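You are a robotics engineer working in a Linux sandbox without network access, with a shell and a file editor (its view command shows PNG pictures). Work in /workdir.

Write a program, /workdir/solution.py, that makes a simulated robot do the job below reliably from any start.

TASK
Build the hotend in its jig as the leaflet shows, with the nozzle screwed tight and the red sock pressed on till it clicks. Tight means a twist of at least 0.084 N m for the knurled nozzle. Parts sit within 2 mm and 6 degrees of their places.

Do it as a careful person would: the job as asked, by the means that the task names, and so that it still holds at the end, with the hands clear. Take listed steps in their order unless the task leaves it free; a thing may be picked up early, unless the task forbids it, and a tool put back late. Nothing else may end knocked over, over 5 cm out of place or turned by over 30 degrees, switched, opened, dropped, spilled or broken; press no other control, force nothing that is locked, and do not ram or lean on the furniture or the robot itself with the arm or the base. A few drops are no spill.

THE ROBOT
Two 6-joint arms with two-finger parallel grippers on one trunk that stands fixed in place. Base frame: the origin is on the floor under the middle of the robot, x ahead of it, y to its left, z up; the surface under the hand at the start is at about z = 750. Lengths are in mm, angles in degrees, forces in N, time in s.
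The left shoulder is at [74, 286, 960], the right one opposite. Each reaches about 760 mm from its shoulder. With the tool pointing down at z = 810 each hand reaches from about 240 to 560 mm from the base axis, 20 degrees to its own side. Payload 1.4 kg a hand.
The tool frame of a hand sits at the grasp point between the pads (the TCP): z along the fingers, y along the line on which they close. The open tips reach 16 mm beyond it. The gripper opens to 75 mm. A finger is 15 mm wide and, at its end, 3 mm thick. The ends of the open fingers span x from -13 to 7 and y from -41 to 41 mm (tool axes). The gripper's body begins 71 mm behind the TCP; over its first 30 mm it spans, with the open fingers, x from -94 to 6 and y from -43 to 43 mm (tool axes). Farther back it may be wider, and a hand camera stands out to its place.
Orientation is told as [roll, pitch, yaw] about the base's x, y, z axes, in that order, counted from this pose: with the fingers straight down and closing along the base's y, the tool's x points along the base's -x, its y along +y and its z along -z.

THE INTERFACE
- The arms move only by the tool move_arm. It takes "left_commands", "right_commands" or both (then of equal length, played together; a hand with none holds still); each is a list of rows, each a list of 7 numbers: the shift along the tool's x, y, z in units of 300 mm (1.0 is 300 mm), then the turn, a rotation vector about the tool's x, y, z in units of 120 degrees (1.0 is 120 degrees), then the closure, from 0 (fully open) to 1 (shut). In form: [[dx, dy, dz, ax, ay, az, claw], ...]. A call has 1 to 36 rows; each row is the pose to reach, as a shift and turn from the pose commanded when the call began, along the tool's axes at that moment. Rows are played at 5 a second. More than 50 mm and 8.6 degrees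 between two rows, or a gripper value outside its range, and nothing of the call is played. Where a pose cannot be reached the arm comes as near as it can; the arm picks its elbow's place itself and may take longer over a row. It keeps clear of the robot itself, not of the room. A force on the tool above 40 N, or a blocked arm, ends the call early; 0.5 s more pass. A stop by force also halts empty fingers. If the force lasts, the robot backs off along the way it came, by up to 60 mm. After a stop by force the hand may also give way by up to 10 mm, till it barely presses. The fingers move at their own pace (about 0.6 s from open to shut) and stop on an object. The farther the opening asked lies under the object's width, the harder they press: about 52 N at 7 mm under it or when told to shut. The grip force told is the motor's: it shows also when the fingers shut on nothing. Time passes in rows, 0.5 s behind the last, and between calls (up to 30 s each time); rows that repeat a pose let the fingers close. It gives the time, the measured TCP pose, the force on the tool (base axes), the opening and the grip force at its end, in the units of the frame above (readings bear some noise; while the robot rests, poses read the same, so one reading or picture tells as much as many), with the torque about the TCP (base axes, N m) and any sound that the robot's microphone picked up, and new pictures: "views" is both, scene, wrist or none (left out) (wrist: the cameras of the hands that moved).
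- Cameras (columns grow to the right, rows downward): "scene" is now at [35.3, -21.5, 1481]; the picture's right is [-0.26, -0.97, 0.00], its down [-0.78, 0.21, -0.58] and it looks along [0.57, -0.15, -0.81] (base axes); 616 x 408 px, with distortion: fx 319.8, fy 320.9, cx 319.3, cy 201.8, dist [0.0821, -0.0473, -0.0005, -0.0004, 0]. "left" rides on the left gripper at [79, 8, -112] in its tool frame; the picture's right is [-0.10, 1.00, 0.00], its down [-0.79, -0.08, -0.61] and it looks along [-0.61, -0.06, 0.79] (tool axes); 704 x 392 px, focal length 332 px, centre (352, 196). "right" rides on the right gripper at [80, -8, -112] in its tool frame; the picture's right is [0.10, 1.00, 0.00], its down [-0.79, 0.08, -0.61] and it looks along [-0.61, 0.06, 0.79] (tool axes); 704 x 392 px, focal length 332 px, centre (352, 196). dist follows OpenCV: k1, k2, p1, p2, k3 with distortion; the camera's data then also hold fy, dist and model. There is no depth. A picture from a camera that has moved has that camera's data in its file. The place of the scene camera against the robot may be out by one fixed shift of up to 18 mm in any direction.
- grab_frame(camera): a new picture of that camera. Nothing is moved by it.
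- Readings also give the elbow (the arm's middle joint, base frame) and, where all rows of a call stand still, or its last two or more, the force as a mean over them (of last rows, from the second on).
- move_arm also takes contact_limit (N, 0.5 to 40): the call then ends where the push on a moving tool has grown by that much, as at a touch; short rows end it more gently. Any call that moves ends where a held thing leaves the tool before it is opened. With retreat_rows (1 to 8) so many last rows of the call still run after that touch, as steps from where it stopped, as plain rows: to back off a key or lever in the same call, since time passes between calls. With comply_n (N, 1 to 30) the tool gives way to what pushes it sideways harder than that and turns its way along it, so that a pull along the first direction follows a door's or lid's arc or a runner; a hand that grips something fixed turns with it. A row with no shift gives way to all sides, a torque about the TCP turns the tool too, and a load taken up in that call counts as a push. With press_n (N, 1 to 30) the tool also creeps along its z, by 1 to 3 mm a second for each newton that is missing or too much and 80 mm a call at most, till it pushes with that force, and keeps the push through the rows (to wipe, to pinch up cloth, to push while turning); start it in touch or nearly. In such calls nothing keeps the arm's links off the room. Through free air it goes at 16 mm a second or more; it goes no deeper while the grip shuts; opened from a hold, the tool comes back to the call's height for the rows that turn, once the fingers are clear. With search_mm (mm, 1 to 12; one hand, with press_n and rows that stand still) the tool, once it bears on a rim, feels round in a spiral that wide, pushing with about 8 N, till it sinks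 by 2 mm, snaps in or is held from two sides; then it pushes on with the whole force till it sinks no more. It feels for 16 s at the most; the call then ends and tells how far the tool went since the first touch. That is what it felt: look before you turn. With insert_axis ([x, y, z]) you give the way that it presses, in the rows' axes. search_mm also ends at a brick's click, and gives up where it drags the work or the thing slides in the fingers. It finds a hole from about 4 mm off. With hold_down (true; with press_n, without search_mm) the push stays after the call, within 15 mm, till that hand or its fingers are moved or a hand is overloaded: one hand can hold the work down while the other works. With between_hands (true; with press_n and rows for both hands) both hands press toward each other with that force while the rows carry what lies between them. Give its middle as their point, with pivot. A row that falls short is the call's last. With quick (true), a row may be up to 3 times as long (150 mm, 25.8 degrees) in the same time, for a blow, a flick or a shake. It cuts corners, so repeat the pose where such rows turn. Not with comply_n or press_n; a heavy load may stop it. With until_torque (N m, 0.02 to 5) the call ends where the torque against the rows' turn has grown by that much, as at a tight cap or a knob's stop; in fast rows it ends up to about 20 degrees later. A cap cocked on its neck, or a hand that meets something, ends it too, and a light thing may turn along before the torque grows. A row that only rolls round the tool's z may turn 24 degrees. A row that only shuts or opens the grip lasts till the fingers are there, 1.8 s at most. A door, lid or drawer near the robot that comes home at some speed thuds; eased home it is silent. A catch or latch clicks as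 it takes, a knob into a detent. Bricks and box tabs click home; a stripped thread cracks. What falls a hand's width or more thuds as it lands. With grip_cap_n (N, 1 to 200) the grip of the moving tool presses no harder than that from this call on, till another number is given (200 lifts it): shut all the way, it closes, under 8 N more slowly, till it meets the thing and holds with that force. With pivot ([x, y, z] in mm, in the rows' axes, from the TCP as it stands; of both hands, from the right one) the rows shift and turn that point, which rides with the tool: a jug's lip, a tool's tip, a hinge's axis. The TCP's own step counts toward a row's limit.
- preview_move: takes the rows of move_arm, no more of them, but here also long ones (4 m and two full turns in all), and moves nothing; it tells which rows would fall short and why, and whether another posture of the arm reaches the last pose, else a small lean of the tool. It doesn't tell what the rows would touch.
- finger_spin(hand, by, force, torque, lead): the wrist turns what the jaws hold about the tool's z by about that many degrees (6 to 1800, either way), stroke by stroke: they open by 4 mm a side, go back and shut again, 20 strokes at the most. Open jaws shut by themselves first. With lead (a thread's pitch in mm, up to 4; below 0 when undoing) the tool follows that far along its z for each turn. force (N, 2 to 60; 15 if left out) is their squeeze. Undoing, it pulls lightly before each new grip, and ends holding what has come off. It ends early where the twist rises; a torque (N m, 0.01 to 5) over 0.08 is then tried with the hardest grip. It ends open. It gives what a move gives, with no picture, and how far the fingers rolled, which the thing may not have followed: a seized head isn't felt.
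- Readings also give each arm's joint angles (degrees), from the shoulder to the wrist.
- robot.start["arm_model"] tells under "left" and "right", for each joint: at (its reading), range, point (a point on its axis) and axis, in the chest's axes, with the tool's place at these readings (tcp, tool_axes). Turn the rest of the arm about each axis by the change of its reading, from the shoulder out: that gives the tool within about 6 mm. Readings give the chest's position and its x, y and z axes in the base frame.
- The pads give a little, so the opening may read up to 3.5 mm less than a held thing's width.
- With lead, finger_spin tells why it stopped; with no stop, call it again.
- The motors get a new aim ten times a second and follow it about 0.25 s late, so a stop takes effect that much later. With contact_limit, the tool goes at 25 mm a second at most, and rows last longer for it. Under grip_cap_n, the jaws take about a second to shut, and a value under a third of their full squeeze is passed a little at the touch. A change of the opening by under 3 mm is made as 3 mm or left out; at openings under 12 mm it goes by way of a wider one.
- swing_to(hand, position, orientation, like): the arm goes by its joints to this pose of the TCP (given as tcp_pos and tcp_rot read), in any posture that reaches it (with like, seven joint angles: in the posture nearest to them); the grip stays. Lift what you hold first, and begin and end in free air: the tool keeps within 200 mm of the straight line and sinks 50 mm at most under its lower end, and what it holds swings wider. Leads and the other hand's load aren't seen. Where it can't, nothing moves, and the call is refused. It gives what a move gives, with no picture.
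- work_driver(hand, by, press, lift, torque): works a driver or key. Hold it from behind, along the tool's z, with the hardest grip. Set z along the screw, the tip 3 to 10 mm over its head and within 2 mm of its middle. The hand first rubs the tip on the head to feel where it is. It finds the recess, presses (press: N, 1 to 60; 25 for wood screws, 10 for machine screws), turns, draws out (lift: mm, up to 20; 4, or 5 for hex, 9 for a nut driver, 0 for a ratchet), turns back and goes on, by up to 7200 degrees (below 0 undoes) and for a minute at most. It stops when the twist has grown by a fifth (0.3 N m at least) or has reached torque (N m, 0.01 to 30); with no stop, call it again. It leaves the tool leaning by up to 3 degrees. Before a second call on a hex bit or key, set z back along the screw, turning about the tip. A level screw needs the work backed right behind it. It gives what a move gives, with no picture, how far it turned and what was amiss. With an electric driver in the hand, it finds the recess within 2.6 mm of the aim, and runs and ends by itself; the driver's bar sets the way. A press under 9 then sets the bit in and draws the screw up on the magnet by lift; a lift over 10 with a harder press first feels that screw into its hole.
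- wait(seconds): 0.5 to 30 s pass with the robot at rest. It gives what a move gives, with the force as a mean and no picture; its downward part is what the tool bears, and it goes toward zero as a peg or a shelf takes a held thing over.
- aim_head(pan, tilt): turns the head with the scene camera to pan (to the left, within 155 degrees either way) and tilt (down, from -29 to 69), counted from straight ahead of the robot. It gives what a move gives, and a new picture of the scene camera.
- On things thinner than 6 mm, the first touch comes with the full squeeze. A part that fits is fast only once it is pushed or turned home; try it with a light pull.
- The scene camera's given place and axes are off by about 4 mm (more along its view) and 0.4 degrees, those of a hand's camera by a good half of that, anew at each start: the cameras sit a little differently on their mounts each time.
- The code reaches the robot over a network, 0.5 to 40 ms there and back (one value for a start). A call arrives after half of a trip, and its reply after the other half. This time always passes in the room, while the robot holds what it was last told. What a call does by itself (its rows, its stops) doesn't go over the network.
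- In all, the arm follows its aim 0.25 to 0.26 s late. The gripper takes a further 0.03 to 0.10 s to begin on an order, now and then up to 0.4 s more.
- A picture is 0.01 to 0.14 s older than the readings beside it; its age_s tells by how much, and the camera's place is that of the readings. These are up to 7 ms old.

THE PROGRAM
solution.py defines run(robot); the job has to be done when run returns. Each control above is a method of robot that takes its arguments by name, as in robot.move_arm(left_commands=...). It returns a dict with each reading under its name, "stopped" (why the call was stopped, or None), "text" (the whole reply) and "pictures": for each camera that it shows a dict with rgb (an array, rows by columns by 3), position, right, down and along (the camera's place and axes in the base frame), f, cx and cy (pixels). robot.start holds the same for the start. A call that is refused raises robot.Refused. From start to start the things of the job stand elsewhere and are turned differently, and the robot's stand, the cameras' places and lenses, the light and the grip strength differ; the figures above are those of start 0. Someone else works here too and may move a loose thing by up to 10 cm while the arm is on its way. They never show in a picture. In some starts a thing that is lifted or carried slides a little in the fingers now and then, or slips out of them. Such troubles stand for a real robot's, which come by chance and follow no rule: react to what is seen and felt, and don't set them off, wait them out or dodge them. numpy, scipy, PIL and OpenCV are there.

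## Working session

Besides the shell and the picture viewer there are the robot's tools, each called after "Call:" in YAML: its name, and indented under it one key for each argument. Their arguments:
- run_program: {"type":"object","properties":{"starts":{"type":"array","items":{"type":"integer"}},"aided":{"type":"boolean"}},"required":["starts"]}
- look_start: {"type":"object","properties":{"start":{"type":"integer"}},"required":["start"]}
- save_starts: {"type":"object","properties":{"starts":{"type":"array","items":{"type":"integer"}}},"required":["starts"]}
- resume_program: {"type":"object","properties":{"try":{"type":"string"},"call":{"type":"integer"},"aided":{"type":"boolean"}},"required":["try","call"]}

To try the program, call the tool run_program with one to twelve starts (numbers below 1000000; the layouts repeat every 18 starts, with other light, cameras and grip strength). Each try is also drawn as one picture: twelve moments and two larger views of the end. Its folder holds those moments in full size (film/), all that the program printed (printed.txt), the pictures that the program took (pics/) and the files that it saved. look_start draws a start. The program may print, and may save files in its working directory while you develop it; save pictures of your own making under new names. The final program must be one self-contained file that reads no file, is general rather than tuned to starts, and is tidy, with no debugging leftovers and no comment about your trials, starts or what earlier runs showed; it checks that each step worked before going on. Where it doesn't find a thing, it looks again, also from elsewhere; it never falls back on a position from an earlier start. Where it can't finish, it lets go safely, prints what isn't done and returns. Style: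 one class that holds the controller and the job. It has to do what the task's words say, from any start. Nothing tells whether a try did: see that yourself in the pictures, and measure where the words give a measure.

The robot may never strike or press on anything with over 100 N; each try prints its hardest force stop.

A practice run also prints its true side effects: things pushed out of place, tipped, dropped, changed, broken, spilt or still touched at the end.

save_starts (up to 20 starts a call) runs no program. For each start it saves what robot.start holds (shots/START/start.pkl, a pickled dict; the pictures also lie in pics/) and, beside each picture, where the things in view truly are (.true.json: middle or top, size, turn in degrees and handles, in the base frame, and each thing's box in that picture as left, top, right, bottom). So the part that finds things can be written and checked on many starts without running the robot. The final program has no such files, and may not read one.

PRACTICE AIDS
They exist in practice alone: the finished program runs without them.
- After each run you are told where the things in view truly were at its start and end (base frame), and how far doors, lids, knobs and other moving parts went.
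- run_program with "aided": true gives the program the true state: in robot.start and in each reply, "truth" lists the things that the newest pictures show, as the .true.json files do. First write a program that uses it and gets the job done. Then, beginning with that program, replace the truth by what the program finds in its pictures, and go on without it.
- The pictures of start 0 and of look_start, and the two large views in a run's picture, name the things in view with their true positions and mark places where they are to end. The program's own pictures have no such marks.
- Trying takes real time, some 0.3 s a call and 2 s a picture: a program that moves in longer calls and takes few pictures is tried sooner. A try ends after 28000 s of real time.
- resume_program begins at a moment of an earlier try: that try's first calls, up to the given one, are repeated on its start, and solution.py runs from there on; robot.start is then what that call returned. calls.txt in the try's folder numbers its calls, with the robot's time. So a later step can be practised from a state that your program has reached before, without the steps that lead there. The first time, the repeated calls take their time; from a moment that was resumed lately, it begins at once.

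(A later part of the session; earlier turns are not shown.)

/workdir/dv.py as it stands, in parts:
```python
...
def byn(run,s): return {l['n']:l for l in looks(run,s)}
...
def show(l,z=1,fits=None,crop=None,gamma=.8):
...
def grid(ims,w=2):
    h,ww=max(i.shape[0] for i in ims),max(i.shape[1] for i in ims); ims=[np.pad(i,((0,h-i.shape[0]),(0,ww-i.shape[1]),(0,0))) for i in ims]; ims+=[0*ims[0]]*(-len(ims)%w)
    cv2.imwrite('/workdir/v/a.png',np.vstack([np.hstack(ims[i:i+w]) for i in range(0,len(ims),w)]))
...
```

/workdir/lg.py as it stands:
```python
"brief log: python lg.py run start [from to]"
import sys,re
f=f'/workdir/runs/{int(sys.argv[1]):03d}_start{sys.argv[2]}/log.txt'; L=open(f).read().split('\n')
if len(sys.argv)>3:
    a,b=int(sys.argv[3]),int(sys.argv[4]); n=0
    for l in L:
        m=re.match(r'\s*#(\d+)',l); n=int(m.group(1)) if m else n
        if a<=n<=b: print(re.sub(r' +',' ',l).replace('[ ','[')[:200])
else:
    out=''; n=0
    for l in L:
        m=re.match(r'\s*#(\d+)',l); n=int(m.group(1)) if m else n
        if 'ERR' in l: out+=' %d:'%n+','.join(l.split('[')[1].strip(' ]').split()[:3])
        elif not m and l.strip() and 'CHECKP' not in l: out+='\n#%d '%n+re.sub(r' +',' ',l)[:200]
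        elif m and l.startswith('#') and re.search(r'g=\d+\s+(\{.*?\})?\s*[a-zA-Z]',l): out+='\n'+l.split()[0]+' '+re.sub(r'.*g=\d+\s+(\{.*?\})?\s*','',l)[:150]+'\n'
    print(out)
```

```bash
cd /workdir; for s in 40 42 45 49; do echo "=== $s"; python3 lg.py 31 $s | grep -v "^$" | grep -v "STEP\|SEATED" | sed 's/PLAN //; s/PRINT Setback/SB/; s/; the commanded pose is now the measured one//' | cut -c1-260; done
```

```text
=== 40
#38 cooler right [3.7 0.3 0.3 0. ] w28+12 [ 19. -31. -1.] [-12. -30. 0.] 0s
#52 cooler right [3.3 0. 0.3 0. ] w28+12 [ 19. -30. -1.] [-12. -30. -0.] 0s 63:-2.3,-0.8,5. 64:-2.6,-0.8,1.1 66:-1.5,0.2,1.2 70:-1.1,0.3,1.4 75:-1.6,0.9,1.4
#87 shroud right [4. 0.8 0.2 0. ] w37+12 [-89. -10. 1.] [-12. -10. 0.] 0s
#99 shroud right [3.3 0. 0.3 0. ] w37+12 [-89. -10. 0.] [-12. -10. -0.] 0s 107:-0.6,0.1,28.6 108:-1.3,-0.1,22.1 109:-1.6,1.2,16.7 110:-1.,-0.3,9.6 111:-0.6,-0.6,3.7 112:-0.6,0.1,0.9
#135 fan right [3.4 0.3 0.2 0. ] w30+12 [ -0. -22. 1.] [-12. -20. 0.] 0s
#150 fan right [3.2 0. 0.2 0. ] w30+12 [ -1. -22. -0.] [-12. -22. -0.] 0s 163:-1.1,0.9,19.7 164:-1.2,0.2,18.9 167:-0.6,0.3,18.7 172:-0.9,-0.3,12.8 173:-0.6,0.5,7.4
#187 ring right [3.9 0.3 0.1 0. ] w18+12 [ 19. -16. -0.] [ -2. -15. 0.] 0s
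#200 ring right [3.6 0. 0.1 0. ] w18+12 [ 30. -17. -1.] [ -2. -15. 0.] 0s 210:1.1,0.,3.6 215:0.3,0.8,0.2
#229 core right [4. 0.3 0.2 0. ] w20+12 [ -3. -23. -0.] [ -2. -20. -0.] 0s
#243 core right [3.7 0. 0.2 0. ] w20+12 [ 38. -22. -2.] [ -2. -21. -0.] 0s 253:0.9,0.3,4.3 258:-1.3,-0.4,1.6 260:-0.8,-0.,0.1
#274 nozzle right [7.7 2.3 2.4 0. ] w12.6+12 [ 85. -40. 0.] [108. 50. -1.] 1s
#286 SB: the fingers did not close on the nozzle as meant
#302 nozzle right [15.2 6.5 3.3 0. ] w12.6+12 [ 87. -33. -0.] [108. 60. -1.] 10s
#314 SB: the fingers did not close on the nozzle as meant
#326 nozzle left [24.3 13.4 2.6 0. ] w12.6+6 [-91. 21. 9.] [-52. -70. 1.] 7s
#335 SB: the fingers did not close on the nozzle as meant
#346 nozzle left [20.3 7.3 2.9 0. ] w12.6+6 [-95. 15. -1.] [-52. -75. 1.] 9s
#357 SB: the fingers did not close on the nozzle as meant
#368 nozzle left [16.6 2.7 2.9 0. ] w12.6+12 [-90. 16. 8.] [-52. -75. 1.] 9s
#379 SB: the fingers did not close on the nozzle as meant
#390 nozzle right [18.6 2.3 2.8 0. ] w12.6+12 [ 90. -36. -1.] [108. 55. -1.] 9s
#404 nozzle right [16.5 0. 3. 0. ] w12.6+12 [ 89. -37. 0.] [107. 57. -2.] 9s 414:-0.2,0.,23.2 415:-0.5,-0.3,17.4 416:-0.3,-0.9,12.4 417:-0.9,0.5,7.6
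#425 STROKE right -5 116 -58
#531 stopped in row 17 (right hand): the torque grew by the amount asked
#547 stopped in row 3 (right hand): the torque grew by the amount asked
#558 sock left [9.8 1.3 1.7 3.3] w26+12 [-57. -51. -3.] [50. 40. 0.] STAGE [320. 40. 750.] 7s
#571 sock left [8.6 0. 1.9 3.3] w26+12 [-55. -50. -5.] [50. 41. 0.] STAGE [320. 40. 750.] 7s
#590 sock right [3.3 0.1 0.2 0. ] w26+12 [ 60. -15. -0.] [ -3. -16. -1.] 0s
#604 sock right [3.2 0. 0.2 0. ] w26+12 [ 49. -15. 0.] [ -3. -16. -1.] 1s 613:2.,-0.6,16.1 614:1.6,0.1,15.8 619:3.2,0.5,16.1 625:2.1,-0.1,16.6 630:2.4,0.8,16.4 636:0.8,-1.,15.4 639:2.6,1.2,15.4 645:-2.6,3.2,9.6 646:-1.,0.4,4.2
#660 heard: snap
=== 42
#39 cooler right [3.2 0.1 0.1 0. ] w28+12 [ 27. -11. -1.] [-31. -10. -0.] 0s
#52 cooler right [3.1 0. 0.1 0. ] w28+12 [ 27. -11. -1.] [-31. -10. -2.] 0s 63:-0.9,-0.3,4.2 64:-1.5,-0.,0.1
#78 shroud right [3.3 0.2 0.2 0. ] w37+12 [ -1. -20. -0.] [-31. -20. -0.] 0s
#91 shroud right [3.2 0. 0.2 0. ] w37+12 [ -1. -20. -0.] [-31. -19. -1.] 0s 103:-1.4,0.4,25. 104:-0.9,-0.9,17.8 105:-0.8,-0.1,11. 106:-1.1,0.1,4.4 107:-1.1,0.5,0.6
#121 fan right [3.4 0.3 0.2 0. ] w30+12 [ -2. -21. 0.] [-31. -20. -0.] 0s
#137 fan right [3.2 0. 0.2 0. ] w30+12 [ -2. -21. 0.] [-31. -21. -0.] 0s 150:-2.,-1.,19.9 151:-3.,-0.1,18.7 155:-1.5,1.4,19.2 161:-2.5,-1.4,19.7 165:-0.5,2.8,19.7 169:-0.5,-1.2,13.9 170:-0.4,0.,8.1
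#184 ring right [4.4 1. 0.4 0. ] w18+12 [169. 13. -1.] [-42. 10. 0.] 0s
#200 ring right [6.8 0. 3.8 0. ] w18+12 [169. 9. 7.] [148. 13. 1.] 1s 213:0.1,-0.4,1.6 218:0.7,-0.3,2.1 222:0.2,0.2,2.6 226:0.8,-0.3,2.4 230:0.5,-0.7,2.8 233:0.7,-1.4,2.8 239:1.,-0.,2.7 244:0.3,1.1,2.8 250:-0.2,-3.7,5.8 255:1.1,-0.5,2.7
#256 SB: the ring does not go in
#258 ring right [13.5 0. 7.3 3.2] w18+12 [-72. 12. 2.] [130. 13. 0.] STAGE [320. -40. 750.] 7s
#279 ring right [3.2 0.1 0.1 0. ] w18+12 [ 1. -8. -0.] [-32. -5. 0.] 1s
#292 ring right [3.1 0. 0.1 0. ] w18+12 [ 1. -9. 0.] [-22. -5. 0.] 1s 302:-1.5,0.4,2.3 305:-3.3,-0.9,2.3 309:-1.2,-0.5,3.5 314:-2.7,0.5,2.5 318:-2.3,-1.4,2.4 321:-0.3,1.9,3.4 327:-4.9,-1.8,2.3 330:-1.8,1.2,3.2 335:-0.9,-1.5,3.2 340:-0.5,0.4,2.1
#341 SB: the ring does not go in
#343 ring right [6.4 0. 0.2 3.2] w18+12 [-22. -2. -0.] [120. -1. -1.] STAGE [320. -40. 750.] 7s
#363 ring right [3.2 0.1 0.1 0. ] w18+12 [ 0. -8. 0.] [-31. -5. 0.] 1s
#375 ring right [3.1 0. 0.1 0. ] w18+12 [-0. -9. 0.] [-31. -4. 0.] 0s 385:-2.9,0.2,2.8 388:-2.9,-1.,2.8 394:-5.3,-0.8,3.6 399:-3.3,0.,2.6 405:-0.4,-1.6,2.4 410:1.2,-0.,2.7 414:-3.9,-2.3,2.5 419:-1.2,1.5,3. 424:2.2,-1.9,-0.5
#438 core right [3.8 0.4 0.3 0. ] w20+12 [ 54. -31. -0.] [-31. -30. 0.] 0s
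#445 SB: the fingers did not close on the core as meant
#458 core right [5.7 0.4 0.3 0. ] w20+12 [ 53. -30. -1.] [-31. -30. 0.] 0s
#472 core right [5.4 0. 0.4 0. ] w20+12 [ 54. -30. -1.] [-32. -30. 0.] 0s 484:-1.7,-0.9,-0.2
#498 nozzle left [40.8 27.7 0.5 5.4] w5.2+6 [-67. -15. 25.] [-120. -17. 0.] STAGE [307.4 70.1 752.6] 6s
#511 nozzle left [12.7 0. 0.2 5.4] w5.2+6 [-67. -16. 25.] [-120. -19. -0.] STAGE [307.4 70.1 752.6] 8s
#531 nozzle left [5.5 0.9 1.6 0. ] w12.6+12 [-119. 22. 3.] [-42. -60. -0.] 0s
#543 nozzle left [4.5 0. 1.5 0. ] w12.6+12 [-124. 21. -6.] [-39. -58. -3.] 1s 556:0.4,-1.3,27.9 557:-0.7,-0.8,22.2 558:-1.4,2.9,13.6 559:-0.7,2.6,5.2
#564 STROKE right 0 110 -64
#671 stopped in row 17 (right hand): the torque grew by the amount asked
#685 stopped in row 3 (right hand): the torque grew by the amount asked
#696 sock right [3.8 0.5 0.3 0. ] w26+12 [ 55. -30. -1.] [ 78. -30. -0.] 1s
#712 sock right [3.3 0. 0.3 0. ] w26+12 [ 55. -30. -1.] [ 79. -30. -1.] 0s 723:-1.6,-0.6,12.4 724:-2.1,-0.5,8.7 725:-0.5,0.9,3.9
#738 heard: snap
=== 45
#38 cooler left [5.3 0.5 1.2 0. ] w22+12 [-19. -35. -0.] [ 0. -35. -0.] 0s
#52 cooler left [5.1 0. 1.6 0. ] w22+12 [-19. -34. -0.] [ 0. -35. 1.] 0s 65:-2.5,1.2,6.2 66:-2.1,1.7,0.5 68:-1.3,0.7,1.1 73:0.4,2.1,2.2 79:-2.7,0.,2.1
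#91 shroud left [4.1 0.5 0.6 0. ] w37+12 [ 1. -35. -0.] [-89. -35. -0.] 0s
#103 shroud left [3.6 0. 0.6 0. ] w37+12 [ 2. -36. -0.] [-89. -35. 0.] 0s 114:-1.8,0.1,23.8 115:-1.9,0.2,15. 116:-1.,-0.,9.5 117:-1.3,0.9,-0.2
#131 fan left [4. 0.4 0.6 0. ] w30+12 [ -0. -32. -1.] [-89. -30. 0.] 0s
#145 fan left [3.6 0. 0.6 0. ] w30+12 [ 0. -33. -0.] [-89. -32. -1.] 0s 158:-2.5,2.7,18.1 159:-2.9,-0.1,8.2 161:-0.8,0.3,5.4
#175 ring left [6.8 0.2 0.1 3.4] w18+12 [-110. -4. 1.] [-50. -5. 0.] STAGE [320. -40. 750.] 7s
#179 SB: the ring is not where it was
#189 ring left [7.2 0.8 2.9 0. ] w18+12 [-42. -31. 0.] [-79. -30. 0.] 0s
#202 ring left [4.3 0. 0.8 0. ] w18+12 [ 48. -29. -3.] [-79. -29. 0.] 0s 211:5.1,-3.7,13. 214:6.9,-5.7,11. 218:7.4,-5.8,14.1 221:6.3,-7.3,13. 225:5.9,-8.2,13.1 228:5.2,-7.1,13.4 232:4.3,-6.4,15.8 235:5.3,-5.2,15.6 239:3.9,-6.,15.9 242:5.3,-9.,14.3
#243 SB: the ring does not go in
#245 ring left [16.2 0. 1.7 11. ] w18+12 [ 1. -55. -0.] [78. 36. 1.] STAGE [319.1 35.1 759. ] 7s
#268 ring left [9.3 1. 4.1 0. ] w18+6 [-98. -47. -2.] [-159. 45. -0.] 6s
#278 ring left [8.8 0. 4.6 0. ] w18+6 [-97. -40. -5.] [-159. 45. 0.] 6s 291:0.1,-1.6,4. 296:1.8,-0.9,4.6 301:0.7,0.9,2.6 306:-0.1,0.6,1.3 312:-0.1,0.4,1.5
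#325 core left [6.9 0.3 3.6 0. ] w20+12 [-5. 3. 2.] [82. 25. 0.] 0s
#336 core left [7. 0. 0.7 3.3] w20+12 [ 5. 3. -1.] [40. 20. -1.] STAGE [320. 40. 750.] 7s
#353 core right [3.3 0.1 0.2 0. ] w20+12 [ 50. -16. -1.] [ 22. -15. 0.] 1s
#367 core right [3.2 0. 0.2 0. ] w20+12 [ 51. -16. -1.] [ 22. -16. 0.] 1s 379:-0.8,0.3,2.5 382:1.1,0.3,-1.5
#400 nozzle left [7.4 3.4 1.1 0. ] w12.6+12 [ 78. 31. -10.] [-69. -50. 1.] 1s
#413 nozzle left [4. 0. 1. 0.] w12.6+12 [84. 33. -0.] [-70. -48. 2.] 1s 423:2.3,-3.,30.4 428:-1.7,1.4,22. 430:-1.6,2.1,14.6 431:-0.8,1.7,9.7
#446 SB: the nozzle does not sit in its place
#454 nozzle right [3.4 0.2 0.2 0. ] w12.6+12 [ 28. -17. 0.] [ 21. -15. -0.] 0s
#467 nozzle right [3.2 0. 0.2 0. ] w12.6+12 [ 29. -16. 0.] [ 31. -13. -0.] 0s 478:-0.7,-0.8,25.3 479:-0.3,0.4,18.2 480:3.3,2.8,17.9 485:1.,2.1,18.8 491:1.1,2.2,18.2 496:1.8,4.6,18. 502:4.2,2.,18. 507:6.1,4.,17.8 513:1.3,3.3,18.2 517:2.6,4.5,18.1 523:0.6,0.4,9.
#528 STROKE right -10 116 -58
#632 stopped in row 17 (right hand): the torque grew by the amount asked
#647 stopped in row 3 (right hand): the torque grew by the amount asked
#658 sock left [3.8 0.3 0.5 0. ] w26+12 [-36. -30. 0.] [-39. -30. -0.] 0s
#671 sock left [3.5 0. 0.5 0. ] w26+12 [ 14. -30. 0.] [-40. -31. 0.] 0s 684:-1.,1.4,13. 685:-1.5,-0.9,8.4 686:-0.2,-0.1,1.9
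#703 heard: snap
=== 49
#39 cooler right [3.5 0.2 0.3 0. ] w28+12 [ -0. -25. 0.] [ 76. -25. 0.] 0s
#53 cooler right [3.3 0. 0.3 0. ] w28+12 [ 0. -25. -0.] [ 75. -26. 1.] 0s 63:-0.4,-1.,5.3 64:-0.4,-0.3,0.4
#77 shroud right [6.5 0.9 2.6 0. ] w37+12 [ -1. -20. 0.] [-104. -20. -0.] 0s
#89 shroud right [5.2 0. 2.2 0. ] w37+12 [ -1. -20. -0.] [-104. -19. 0.] 0s 99:-0.3,0.4,28.6 100:-0.4,-0.7,20.4 101:-0.1,0.,14.9 102:-0.3,0.1,9.9 103:0.,-0.5,5. 104:0.5,-0.4,0.2
#118 fan left [6.7 0.3 0.2 3.2] w30+12 [ -1. -26. 0.] [-90. -25. 0.] STAGE [320. -40. 750.] 4s
#130 fan left [6.5 0. 0.2 3.2] w30+12 [ -1. -26. 1.] [-90. -25. -1.] STAGE [320. -40. 750.] 4s
#148 fan right [3.8 0.2 0.6 0. ] w30+12 [89. 0. -0.] [-104. -0. 0.] 0s
#159 fan right [3.6 0. 0.6 0. ] w30+12 [89. -0. -0.] [-104. -0. 0.] 0s 169:-0.3,0.3,20.5 170:-0.5,-0.7,14.9 171:-0.6,-0.7,9.1
#185 ring right [6.1 2. 0.5 0. ] w18+12 [ 32. -26. -1.] [ 46. -25. -0.] 0s
#199 ring right [4. 0. 0.5 0. ] w18+12 [ 42. -27. -1.] [ 56. -27. -1.] 0s 212:-0.9,-0.3,2.8 217:1.1,1.1,-0.5
#231 core right [4.1 0.7 0.5 0. ] w20+12 [ 63. -36. -2.] [ 46. -35. -0.] 0s
#241 SB: the fingers did not close on the core as meant
#253 core right [6.1 0.6 0.5 0. ] w20+12 [ 52. -36. -1.] [ 46. -35. -0.] 0s
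#266 core right [5.5 0. 0.5 0. ] w20+12 [ 42. -36. -1.] [ 56. -36. -1.] 0s 278:-1.3,-0.5,-0.2
#324 SB: the nozzle is not where it seemed to be
#346 nozzle right [6.4 1.8 1.1 0. ] w12.6+12 [168. 33. -4.] [-34. -50. 0.] 0s
#355 SB: the fingers did not close on the nozzle as meant
#368 nozzle right [8. 1.6 1.4 0. ] w12.6+12 [168. 28. -5.] [-34. -55. 0.] 9s
#377 SB: the fingers did not close on the nozzle as meant
#390 nozzle right [9.9 1.8 1.1 0. ] w12.6+12 [167. 33. -5.] [-34. -50. 0.] 9s
#399 SB: the fingers did not close on the nozzle as meant
#412 nozzle right [13.1 1.9 1.7 0. ] w12.6+12 [160. 23. -11.] [-24. -60. 0.] 9s
#427 nozzle right [11.1 0. 1.6 0. ] w12.6+12 [159. 22. -12.] [ 45. -59. 1.] 9s 438:-1.8,-0.1,23.3 439:-2.2,0.3,16.3 440:-1.2,0.2,9.6
#445 STROKE right 0 110 -64
#550 stopped in row 23 (right hand): the torque grew by the amount asked
#565 stopped in row 3 (right hand): the torque grew by the amount asked
#576 sock left [5.4 1.2 1.2 0. ] w26+12 [-72. -50. 2.] [-54. -50. -1.] 0s
#589 sock left [4.2 0. 1.2 0. ] w26+12 [ 53. -49. -2.] [-53. -49. -1.] 0s 602:-1.4,0.3,14.4 603:-1.2,0.8,8. 604:-1.,1.2,2.6
#621 heard: snap
```

```bash
cd /workdir; python3 lg.py 31 51 168 186 | cut -c1-170
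```

```text
 #168 jig 1.04 moved [-0.1 0. 0. 0. -0. -0. ] vs truth [-3.7 -14.9 0.6] yaw -127/-126 tilt 0/0
 #168 shroud 1.10 moved [0. 0.1 0. -0. 0. -0. ] vs truth [-4.5 -14.2 -0.5] yaw -128/-126 tilt 0/0
 #168 fan 0.98 moved [0.2 -0.1 -0.1 0.4 -0.2 -0.1] vs truth [-3.4 -14.6 -0.4] yaw -128/-126 tilt 0/1
SEATED fan shroud est [0. 0. 0.] true [0.2 -12.2 799. ] 784.0 tilt 1 yaw 0.0
STEP ring #168
#169 t=311 move_ r [480.3 -273.7 879. ] ypr=[-37. -28. -0.] F=[0 0 -2] tz=-0.02 w=39.4 g=0 
#170 t=312 swing r [243.5 -421.3 959.5] ypr=[-33. -0. -1.] F=[3 -2 1] tz=-0.07 w=39.4 g=0 
#171 t=313 swing l [486.3 42.1 883.1] ypr=[-30. -20. 0.] F=[-5 2 0] tz=-0.02 w=0.0 g=41 
#172 t=315 move_ l [492.1 41.2 839.4] ypr=[-30. -20. -0.] F=[0 -1 1] tz=0.02 w=0.0 g=42 
 #173 tray 0.49 moved [-1.4 2. 0. 0. 0. 0.2] vs truth [-5.3 -75.8 -0.1] yaw -96/-95 tilt 0/0
 #173 jig -0.70 moved [0. 0. 0. 0. 0. 0.] vs truth [-4.1 -12.9 0.6] yaw -127/-126 tilt 0/0
 #173 noseek jig 4s
 #173 sock 1.19 moved [-5.8 -11.1 1.8 -5. -0.3 -2.2] vs truth [-0.3 -19.7 1. ] yaw -1/-95 tilt 4/0
 #173 core 0.88 moved [-1.5 -11. 1.4 -3.3 -1.4 7.2] vs truth [2.5 -22. 0.3] yaw -13/-51 tilt 22/24
PRINT Setback: the tray or the jig is not where it was
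#174 t=324 move_ l [495.2 43.1 810.3] ypr=[-29. -19. -2.] F=[-1 1 0] tz=-0.01 w=0.0 g=42 
#175 t=325 move_ l [495.7 42.8 810.7] ypr=[-29. -19. -2.] F=[3 -2 0] tz=-0.01 w=10.1 g=0 
#176 t=327 move_ l [494.8 44.1 854.8] ypr=[-29. -19. -2.] F=[-1 1 -2] tz=0.01 w=10.1 g=0 
STEP ring #176
#177 t=329 move_ l [495.4 43.9 878.6] ypr=[-29. -19. -2.] F=[-2 2 -2] tz=-0.01 w=10.1 g=0 
#178 t=330 swing l [243.1 422.1 959.3] ypr=[32. 0. 0.] F=[2 0 1] tz=-0.02 w=10.1 g=0 
#179 t=331 swing r [411.8 -281.5 951.1] ypr=[-0. -15. 0.] F=[-7 -1 -3] tz=0.0 w=39.4 g=0 
#180 t=332 move_ r [416.3 -279.2 949.8] ypr=[-0. -15. 0.] F=[-4 0 -2] tz=0.04 w=27.5 g=0 
 #181 tray 0.09 moved [-0. 0. -0. -0. 0. -0.] vs truth [-5.9 -75.6 -0.1] yaw -96/-95 tilt 0/0
 #181 SEEK jig 0.25 beat -1.00 2s vs truth [-3.8 -12.5 0.5] yaw -127/-126 tilt 0/0
STEP ring #181
#182 t=336 swing r [243.9 -421.3 959.8] ypr=[-33. -0. -1.] F=[4 -2 2] tz=-0.04 w=0.0 g=42 
#183 t=338 swing l [483.9 43.2 883.2] ypr=[-30. -20. -0.] F=[-10 5 -2] tz=0.02 w=10.1 g=0 
#184 t=339 move_ l [488.9 43. 839.5] ypr=[-30. -20. -0.] F=[0 -1 3] tz=0.07 w=0.0 g=42 
 #185 tray 0.61 moved [-0.6 0.8 0. 0. -0. 0.2] vs truth [-6.5 -74.9 -0.1] yaw -96/-95 tilt 0/0
 #185 jig -0.83 moved [0. 0. 0. 0. 0. 0.] vs truth [-4. -11.7 0.5] yaw -127/-126 tilt 0/0
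 #185 noseek jig 5s
 #185 sock 1.19 moved [-0.5 -0.9 0.3 0.2 -0.3 -0.5] vs truth [-2.7 -18.7 0.4] yaw -1/-95 tilt 4/0
 #185 core 0.98 moved [-1.8 0.8 0.3 1.1 0.3 3. ] vs truth [-0.3 -21.3 0.5] yaw -9/-51 tilt 22/24
PRINT Setback: the tray or the jig is not where it was
#186 t=348 move_ l [488.8 44.1 839.7] ypr=[-30. -20. -0.] F=[0 -1 0] tz=0.03 w=0.0 g=42 
```

```bash
cd /workdir; grep "tray" runs/031_start51/log.txt | head -24 | cut -c1-140; python3 - <<'E'
from dv import *
L=byn(31,51); print(list(L)[:14])
ns=[n for n in L if n>10][:4]+[173,181]
grid([show(L[n]) for n in ns])
E
```

```text
   #11 SEEK tray 0.26 beat -1.00 3s vs truth [  11.1 -109.    -0. ] yaw -90/-95 tilt 0/0
   #21 tray 0.09 moved [-3.1 10.5 -0.   0.  -0.  -0.6] vs truth [  8.  -98.5  -0. ] yaw -91/-95 tilt 0/0
   #24 tray 0.54 moved [-0.3 15.8 -0.   0.  -0.  -2.4] vs truth [ -0.8 -79.1  -0. ] yaw -94/-95 tilt 0/0
   #29 tray 0.43 moved [-1.6  0.5 -0.  -0.   0.  -1.1] vs truth [ -2.2 -77.3  -0.1] yaw -95/-95 tilt 0/0
   #37 tray 0.46 moved [-0.2 -0.2 -0.  -0.  -0.  -0.2] vs truth [ -3.6 -77.3  -0.1] yaw -96/-95 tilt 0/0
   #41 tray 0.34 moved [ 0.   0.   0.  -0.   0.  -0.1] vs truth [ -3.3 -77.4  -0.1] yaw -96/-95 tilt 0/0
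   #44 tray 0.42 moved [-0.1 -0.   0.  -0.   0.  -0.1] vs truth [ -3.6 -77.6  -0.1] yaw -96/-95 tilt 0/0
   #80 tray 0.11 moved [-0.  0. -0.  0.  0.  0.] vs truth [ -3.7 -77.4  -0.1] yaw -96/-95 tilt 0/0
   #84 tray 0.74 moved [ 0.  -0.  -0.  -0.   0.  -0.1] vs truth [ -3.4 -77.6  -0.1] yaw -96/-95 tilt 0/0
   #88 tray 0.22 moved [-0.  0. -0.  0. -0.  0.] vs truth [ -3.6 -77.7  -0.1] yaw -96/-95 tilt 0/0
   #90 tray 0.31 moved [-0.1 -0.1  0.  -0.  -0.  -0. ] vs truth [ -3.7 -77.9  -0.1] yaw -96/-95 tilt 0/0
   #123 tray 0.15 moved [ 0.1  0.1 -0.   0.  -0.   0. ] vs truth [ -4.4 -78.2  -0.1] yaw -96/-95 tilt 0/0
   #127 tray 0.71 moved [ 0.   0.  -0.  -0.   0.  -0.1] vs truth [ -4.2 -78.1  -0.1] yaw -96/-95 tilt 0/0
   #131 tray 0.34 moved [-0.   0.1 -0.  -0.   0.   0. ] vs truth [ -4.5 -77.7  -0.1] yaw -96/-95 tilt 0/0
   #135 tray 0.10 moved [0. 0. 0. 0. 0. 0.] vs truth [ -4.5 -78.   -0.1] yaw -96/-95 tilt 0/0
   #138 tray 0.35 moved [-0.1  0.3  0.   0.  -0.   0. ] vs truth [ -4.5 -77.8  -0.1] yaw -96/-95 tilt 0/0
   #173 tray 0.49 moved [-1.4  2.   0.   0.   0.   0.2] vs truth [ -5.3 -75.8  -0.1] yaw -96/-95 tilt 0/0
PRINT Setback: the tray or the jig is not where it was
   #181 tray 0.09 moved [-0.  0. -0. -0.  0. -0.] vs truth [ -5.9 -75.6  -0.1] yaw -96/-95 tilt 0/0
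   #185 tray 0.61 moved [-0.6  0.8  0.   0.  -0.   0.2] vs truth [ -6.5 -74.9  -0.1] yaw -96/-95 tilt 0/0
PRINT Setback: the tray or the jig is not where it was
   #192 tray 0.10 moved [-0. -0. -0. -0.  0. -0.] vs truth [ -6.9 -74.3  -0.1] yaw -96/-95 tilt 0/0
   #196 tray 0.57 moved [-0.3  0.4  0.   0.  -0.   0.1] vs truth [ -7.2 -73.9  -0.1] yaw -96/-95 tilt 0/0
PRINT Setback: the tray or the jig is not where it was
[3, 5, 7, 11, 13, 15, 17, 21, 24, 29, 33, 37, 41, 44]
```

View /workdir/v/a.png

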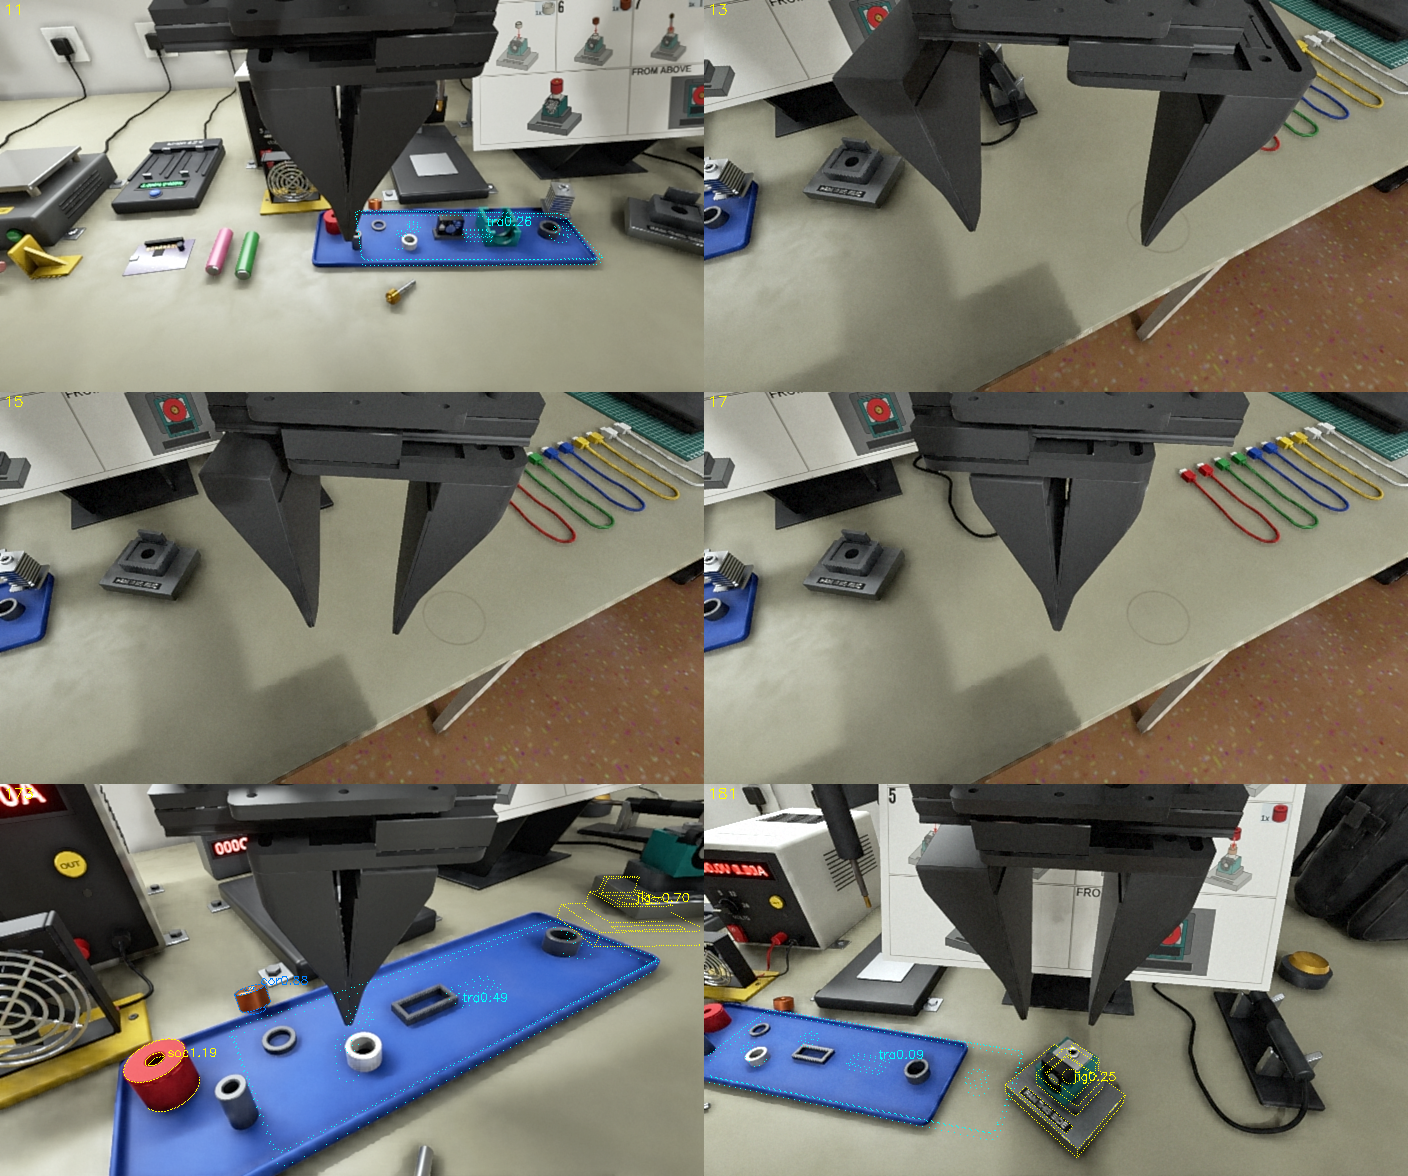

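```bash
cd /workdir; f(){ echo "== $1"; python3 lg.py 31 $1 $2 $3 | grep -v "tray\|noseek" | sed 's/move_ //; s/ypr=//; s/tz=[-0-9.]* //; s/t=[0-9]* //'| cut -c1-150; }; f 37 519 529; f 42 439 446; f 44 81 86; f 44 182 190; f 49 232 242
```

```text
== 37
#519 l [526.4 65.6 878.9] [30. -30. -0.] F=[0 1 -2] w=0.0 g=23 
#520 swing l [243.9 420.9 959.5] [33. -0. 0.] F=[4 1 0] w=0.0 g=23 
#521 swing r [532.2 75.3 884.1] [40. -36. -1.] F=[-12 -8 -2] w=22.2 g=0 
#522 r [542.5 73.8 833.9] [40. -37. -1.] F=[0 1 1] w=38.3 g=0 
 #523 sock 1.10 moved [-0.2 0. 0.1 0.5 0.2 0.2] vs truth [0.9 3.6 0.7] yaw -1/-92 tilt 1/0
#524 r [549.7 80.5 795.8] [39. -36. -0.] F=[-2 -2 0] w=38.3 g=0 
#525 r [550.3 80.8 792.9] [40. -37. -0.] F=[4 3 -1] w=38.3 g=0 
#526 r [548.9 79.7 792.8] [39. -36. -0.] F=[-3 -2 -2] w=38.3 g=0 
 #527 sock 1.05 moved [-0.3 -0.2 0.2 0.2 -0. 0. ] vs truth [0.6 3.3 1. ] yaw -1/-92 tilt 2/0
#528 r [551.3 81.4 783. ] [39. -37. -0.] F=[1 1 2] w=38.3 g=0 
PRINT Setback: the fingers did not close on the sock as meant
#529 r [549.2 79.7 780.5] [39. -37. -0.] F=[0 1 -1] w=38.3 g=0 
== 42
#439 l [420.5 103.3 881.5] [30. -25. -0.] F=[0 1 -2] w=0.0 g=41 
#440 swing l [244.5 422.2 959.1] [33. -0. 1.] F=[3 1 0] w=0.0 g=41 
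#441 swing r [405.7 -253.8 934.1] [9. -15. 0.] F=[-7 -1 -2] w=28.1 g=0 
#442 swing r [422.5 110.1 883.1] [54. -31. -0.] F=[-9 -8 -2] w=28.1 g=0 
#443 r [432.8 113.2 829.3] [54. -30. -0.] F=[0 0 1] w=32.2 g=0 
 #444 core 0.99 moved [0.1 -0.1 -0.1 -0.2 -0.2 -0.9] vs truth [-3.5 -6.8 0.6] yaw 3/-90 tilt 1/0
#445 r [441.4 121.6 797.8] [53. -31. -0.] F=[-2 -3 2] w=32.2 g=0 
PRINT Setback: the fingers did not close on the core as meant
#446 r [441.2 121.6 797.4] [53. -31. -0.] F=[0 0 1] w=32.2 g=0 
== 44
#81 r [510.4 -60.6 880.1] [30. -20. -0.] F=[-2 0 -3] w=0.0 g=43 
#82 swing r [520.1 -61.6 875.4] [1. -25. -0.] F=[8 4 0] w=0.0 g=43 
#83 r [523.4 -56.7 837.8] [1. -25. 0.] F=[-2 -2 0] w=48.6 g=0 
 #84 shroud 1.43 moved [-0. -0. 0. -0. -0. -0.] vs truth [5.2 3.5 1. ] yaw -89/-90 tilt 0/0
#85 r [535.6 -50.5 806.9] [0. -26. 0.] F=[-2 -2 2] w=48.6 g=0 
PRINT Setback: the fingers did not close on the shroud as meant
#86 r [535.5 -50.6 807. ] [0. -26. 0.] F=[4 2 0] w=48.6 g=0 
== 44
#182 l [501. 36.5 880.1] [30. -20. -1.] F=[-4 2 -2] w=0.0 g=44 
#183 swing l [242.8 422.1 960. ] [33. -0. 0.] F=[3 2 2] w=0.0 g=45 
#184 swing r [498.5 49.6 884.3] [159. 17. -2.] F=[-10 -10 -1] w=40.4 g=0 
#185 r [506.9 48.5 827.5] [159. 18. -1.] F=[3 5 1] w=30.0 g=0 
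 #186 ring 1.48 moved [-0.3 0.1 0.2 0.2 0.4 0.4] vs truth [3.1 5.2 -0.4] yaw 0/-90 tilt 2/0
#187 r [514.5 55.2 795.4] [160. 17. -1.] F=[-4 -3 1] w=30.0 g=0 
#188 r [514.9 55.3 791.5] [160. 17. -1.] F=[-11 -10 1] w=30.0 g=0 
#189 r [515.8 56.2 795.3] [160. 17. -1.] F=[1 1 -1] w=30.0 g=0 
PRINT Setback: the fingers did not close on the ring as meant
#190 r [515.2 55.6 794.5] [160. 17. -1.] F=[3 3 -1] w=30.0 g=0 
== 49
#232 l [487.8 123.9 879.4] [30. -20. -0.] F=[0 0 -2] w=0.0 g=41 
#233 swing l [244.1 422.1 959.3] [33. -0. 1.] F=[3 0 0] w=0.0 g=41 
#234 swing r [483.6 124.2 884.3] [63. -36. -2.] F=[-12 -10 -2] w=27.9 g=0 
#235 r [494.9 124.4 829.1] [63. -36. -2.] F=[-5 -4 0] w=31.9 g=0 
 #236 core 0.96 moved [-0.3 0.2 0.1 0.5 0.4 -0.5] vs truth [-2.3 2. 0.5] yaw 1/-165 tilt 2/0
#237 r [502. 134.1 794.1] [62. -37. -2.] F=[-6 -6 0] w=31.9 g=0 
#238 r [500.9 134.2 793. ] [62. -37. -1.] F=[3 2 1] w=31.9 g=0 
#239 r [500.1 133.3 791. ] [62. -36. -1.] F=[-4 -3 1] w=31.9 g=0 
 #240 core 0.90 moved [-0.4 0. 0.1 -0.3 0.4 -0.6] vs truth [-2.7 2.1 0.6] yaw 0/-165 tilt 1/0
#241 r [503.6 136.2 780.6] [61. -37. -1.] F=[-6 -6 1] w=31.9 g=0 
PRINT Setback: the fingers did not close on the core as meant
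#242 r [503.4 136.4 781.1] [61. -37. -1.] F=[-1 -2 0] w=31.9 g=0 
```

```bash
cd /workdir; cat src/c_arm.py | sed -n 1,77p; f(){ echo "== $1"; python3 lg.py 31 $1 $2 $3 | grep -v "tray\|noseek" | sed 's/move_ //; s/ypr=//; s/tz=[-0-9.]* //; s/t=[0-9]* //'| cut -c1-150; }; f 40 274 287;  f 40 302 315; f 49 346 356; f 49 368 378
```

```text
from a_geo import *

DOWN = np.diag([-1.0, 1.0, -1.0])
SIDES = {'left': -1, 'right': 1}
JOINT_RANGE = np.radians([[-148, -88, 23, -88, 2, -118], [173, 118, 175, 88, 178, 118]])
SHOULDER_OUT, UPPER_ARM, FOREARM, WRIST_DROP = 20.0, 264.0, np.array([245.0, 0.0, 60.0]), 74.0
TCP_FROM_WRIST = np.array([44.0, 0.0, 166.0])
LINK_WEIGHTS = np.array([12.8, 9.8, 4.4, 3.9, 7.8])
# How far a joint stays behind its command when it moves up and down, and the slack behind its sensor.
LAG_UP, LAG_DOWN = np.radians([[0.27, 0.6, 0.5, 0.3, 0.33, 0.4], [0.27, 0.9, 0.52, 0.42, 0.35, 0.38]])
STIFFNESS = np.array([80, 80, 80, 10, 10, 10])
FLEX = np.array([0, 0, 0, 0.08, 0.08, 0])
SLACK = np.radians([0.12, 0, 0, 0, 0.03, 0.06])


def spins(axis, angles):
    """Rotation matrices about one axis, for angles of any shape (radians)."""
    cross = np.cross(np.eye(3), axis)
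    angles = np.asarray(angles)[..., None, None]
    return np.eye(3) + np.sin(angles) * cross + (1 - np.cos(angles)) * (cross @ cross)


def links(hand, joints):
    """The tool's pose, and a point on and the direction of each joint's axis, against the arm's stand."""
    side = SIDES[hand]
    heading = spins(Z, side * joints[0])
    upper, fore, wrist = heading @ spins(Y, np.cumsum(joints[1:4]) - np.radians([0, 90, 180]))
    tool = wrist @ spins(X, -side * (joints[4] - np.pi / 2)) @ spins(Z, -side * joints[5]) @ DOWN
    points = np.cumsum([0 * X, heading @ X * SHOULDER_OUT, upper @ Z * UPPER_ARM, fore @ FOREARM,
                        -wrist @ Z * WRIST_DROP, 0 * X], 0)
    axes = np.array([side * Z, *[heading @ Y] * 3, -side * wrist @ X, side * tool @ Z])
    return frame(points[5] + tool @ TCP_FROM_WRIST, tool), points, axes


def solve(hand, poses):
    """Joint angles for tool poses against the arm's stand; the elbow comes out straight for those too far off."""
    wrist = poses[..., :3, 3] - poses[..., :3, :3] @ TCP_FROM_WRIST
    heading = np.arctan2(wrist[..., 1], wrist[..., 0])
    rest = spins(Z, -heading) @ poses[..., :3, :3] @ DOWN
    lean = np.arctan2(rest[..., 0, 2], rest[..., 2, 2])
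    roll = -np.arcsin(np.clip(rest[..., 1, 2], -1, 1))
    twist = np.arctan2(rest[..., 1, 0], rest[..., 1, 1])
    out = np.hypot(wrist[..., 0], wrist[..., 1]) - SHOULDER_OUT + WRIST_DROP * np.sin(lean)
    up = wrist[..., 2] + WRIST_DROP * np.cos(lean)
    length = np.linalg.norm(FOREARM)
    bend = np.arccos(np.clip((out ** 2 + up ** 2 - UPPER_ARM ** 2 - length ** 2) / (2 * UPPER_ARM * length), -1, 1))
    shoulder = np.arctan2(out, up) - np.arctan2(length * np.sin(bend), UPPER_ARM + length * np.cos(bend))
    elbow = bend + np.arctan2(FOREARM[2], FOREARM[0])
    side = SIDES[hand]
    return np.stack([side * heading, shoulder, elbow, lean + np.pi - shoulder - elbow, np.pi / 2 - side * roll,
                     -side * twist], -1)


def leeway(joints):
    """Degrees left to the nearest end of a joint's range."""
    return np.degrees(np.minimum(joints - JOINT_RANGE[0], JOINT_RANGE[1] - joints).min(-1))


def gravity_load(hand, joints):
    """The torque (N m) with which the arm's weight loads each joint."""
    tool, points, axes = links(hand, joints)
    centres = np.r_[(points[1:4] + points[2:5]) / 2, points[5:], [apply(tool, [-44, 0, -100])]]
    levers = np.einsum('jmk,jk->jm', np.cross(centres - points[:, None], -Z), axes) / 1000
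    return np.triu(levers, -1) @ LINK_WEIGHTS


def drift(hand, joints, point):
    """Which way a point (against the stand) slides over the bench for each millimetre that it is pushed up."""
    _, points, axes = links(hand, joints)
    way = give(hand, joints, point, Z) @ np.cross(axes, point - points)
    return way / way[2] - Z


def give(hand, joints, point, force):
    """How far the joints' aims must lie beyond their places for a point (against the stand) to push with a force."""
    _, points, axes = links(hand, joints)
    return np.cross(axes, point - points) @ force / 1000 / STIFFNESS
== 40
 #274 sock 1.19 moved [0.1 0. -0. 0.1 -0. 0. ] vs truth [2.3 -3.6 0.1] yaw 8/81 tilt 1/0
 #274 nozzle 0.84 moved [-5.1 0.9 8.1 9.8 -1.3 6.5] vs truth [0.5 -4.2 0.9] yaw 94/-9 tilt 90/93
PLAN nozzle right [7.7 2.3 2.4 0. ] w12.6+12 [85. -40. 0.] [108. 50. -1.] 1s
#275 l [481.6 79.2 880.7] [30. -15. -0.] F=[-2 1 -2] w=0.0 g=46 
#276 swing l [243. 422.8 959.4] [33. -0. 1.] F=[4 2 1] w=0.0 g=46 
#277 swing r [474.9 74.1 883.7] [85. -41. -0.] F=[-4 0 0] w=29.9 g=0 
#278 r [484.2 76.5 827.3] [85. -40. -0.] F=[-5 -3 1] w=26.0 g=0 
 #279 nozzle 0.61 moved [0.1 0.3 -0.2 1.1 1.7 0.5] vs truth [0.6 -4. 0.3] yaw 138/-9 tilt 91/93
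#280 r [492.4 81.7 789.9] [84. -41. 3.] F=[-8 -4 1] w=26.0 g=0 
#281 r [492.9 84.8 789. ] [84. -42. 3.] F=[-7 -4 2] w=26.0 g=0 
#282 r [490.9 84.1 785.8] [84. -41. 2.] F=[6 3 -1] w=26.0 g=0 
 #283 nozzle 0.78 moved [-0.3 -0.1 0.3 0.8 1.9 0.2] vs truth [0.3 -4.1 -0. ] yaw 149/-9 tilt 92/93
#284 r [494.4 84.4 774.4] [82. -42. 5.] F=[-8 -4 1] w=26.0 g=0 
#285 r [494.7 84.6 773.9] [82. -43. 6.] F=[4 2 3] w=26.0 g=0 
#286 r [494. 85.3 773.7] [82. -43. 6.] F=[1 0 2] w=26.0 g=0 
PRINT Setback: the fingers did not close on the nozzle as meant
#287 r [494.1 85.8 774.7] [82. -43. 6.] F=[-5 -4 1] w=26.0 g=0 
== 40
 #302 sock 1.06 moved [0. -0. -0. -0. 0. 0.1] vs truth [1.7 -2.9 -0.4] yaw 8/81 tilt 0/0
 #302 nozzle 0.88 moved [0.6 0.7 -1.2 -0. 0.6 0.3] vs truth [0.8 -2.6 -0.9] yaw 87/-9 tilt 93/93
PLAN nozzle right [15.2 6.5 3.3 0. ] w12.6+12 [87. -33. -0.] [108. 60. -1.] 10s
#303 l [475.1 89.8 881.3] [0. -15. -0.] F=[-1 0 -2] w=0.0 g=46 
#304 swing l [243.2 422.4 959.8] [33. -0. 1.] F=[5 2 1] w=0.0 g=46 
#305 swing r [477.9 77. 882.3] [86. -33. -1.] F=[-6 -2 -1] w=35.9 g=0 
#306 r [486.6 79. 827.6] [87. -33. -0.] F=[8 6 2] w=25.0 g=0 
 #307 nozzle 0.52 moved [-0.5 -0.3 0.6 -0.9 -1.5 -0.6] vs truth [0.1 -2.8 -0. ] yaw 52/-9 tilt 92/93
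#308 r [487.9 84.7 787.8] [87. -32. -1.] F=[-2 -2 0] w=25.0 g=0 
#309 r [491.4 86.9 791.2] [87. -32. -2.] F=[-6 -6 0] w=25.0 g=0 
#310 r [490.7 84.3 785.7] [86. -32. -2.] F=[2 2 -1] w=25.0 g=0 
 #311 nozzle 0.66 moved [-0. -0.1 -0.1 -0. 2.2 0. ] vs truth [0.1 -2.9 -0.3] yaw 100/-9 tilt 92/93
#312 r [494.1 86.7 776.8] [86. -33. -0.] F=[-4 -4 0] w=25.0 g=0 
#313 r [494.5 86.8 776.6] [86. -33. -0.] F=[-6 -3 1] w=25.0 g=0 
#314 r [494.3 86.9 776.2] [86. -33. 0.] F=[5 4 4] w=25.0 g=0 
PRINT Setback: the fingers did not close on the nozzle as meant
#315 r [494.5 87.1 776.9] [86. -33. 0.] F=[-8 -6 1] w=25.0 g=0 
== 49
 #346 nozzle 0.68 moved [-0.1 -0.2 -0.2 -0.3 0.5 -0.3] vs truth [-2.4 3.4 -0.3] yaw 144/-10 tilt 84/82
PLAN nozzle right [6.4 1.8 1.1 0. ] w12.6+12 [168. 33. -4.] [-34. -50. 0.] 0s
#347 l [387.3 172.6 881.2] [30. -15. -0.] F=[-1 1 -2] w=0.0 g=30 
#348 swing l [244. 421.9 959.2] [33. -0. 1.] F=[5 2 2] w=0.0 g=29 
#349 swing r [378. -258.6 943.6] [67. 9. -14.] F=[-5 -4 -2] w=0.0 g=25 
#350 swing r [380.8 171.2 883. ] [168. 33. -4.] F=[-1 1 -1] w=0.0 g=25 
#351 r [390.4 180.3 830.3] [168. 33. -5.] F=[-3 -4 2] w=25.1 g=0 
 #352 nozzle 0.75 moved [-0.5 -0.2 0.1 -1.3 0.5 -0.2] vs truth [-2.8 3.4 -0.1] yaw 155/-10 tilt 83/82
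#353 r [394.2 184.6 788.9] [169. 33. -2.] F=[-3 -6 1] w=25.1 g=0 
 #354 nozzle 0.76 moved [-0.1 -0.1 0.1 1.1 -0.1 0. ] vs truth [-3. 3.2 0.1] yaw 147/-10 tilt 83/82
#355 r [394.8 186.9 776.7] [168. 33. -4.] F=[1 5 0] w=25.1 g=0 
PRINT Setback: the fingers did not close on the nozzle as meant
#356 r [394.4 185.5 776.8] [168. 33. -3.] F=[0 0 0] w=25.1 g=0 
== 49
 #368 nozzle 0.59 moved [0. 0.1 0.1 0.2 -0.1 0.1] vs truth [-3.2 3.2 0.2] yaw 138/-10 tilt 83/82
PLAN nozzle right [8. 1.6 1.4 0. ] w12.6+12 [168. 28. -5.] [-34. -55. 0.] 9s
#369 l [388.6 173. 882.3] [30. -15. -0.] F=[0 0 -2] w=0.0 g=30 
#370 swing l [242.9 421.6 959.5] [33. -0. 1.] F=[4 2 1] w=0.0 g=30 
#371 swing r [377.4 -255. 946.3] [67. 6. -12.] F=[-1 -2 -1] w=35.0 g=0 
#372 swing r [382.7 171.5 884.6] [167. 27. -6.] F=[-6 -14 -1] w=35.0 g=0 
#373 r [392. 176.4 826.3] [168. 28. -5.] F=[-4 -8 1] w=24.1 g=0 
 #374 nozzle 0.82 moved [-0.2 -0.1 0.1 -0.7 0.2 0. ] vs truth [-3.4 3.2 0.4] yaw 143/-10 tilt 83/82
#375 r [395.6 182.5 789.6] [168. 28. -4.] F=[-4 -8 0] w=24.1 g=0 
#376 r [396.3 184. 783.9] [168. 28. -4.] F=[1 4 0] w=24.1 g=0 
#377 r [398.5 187.5 800.8] [167. 28. -5.] F=[-4 -8 0] w=24.1 g=0 
PRINT Setback: the fingers did not close on the nozzle as meant
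#378 r [398.3 187.1 798.1] [167. 28. -5.] F=[-2 -4 0] w=24.1 g=0 
```

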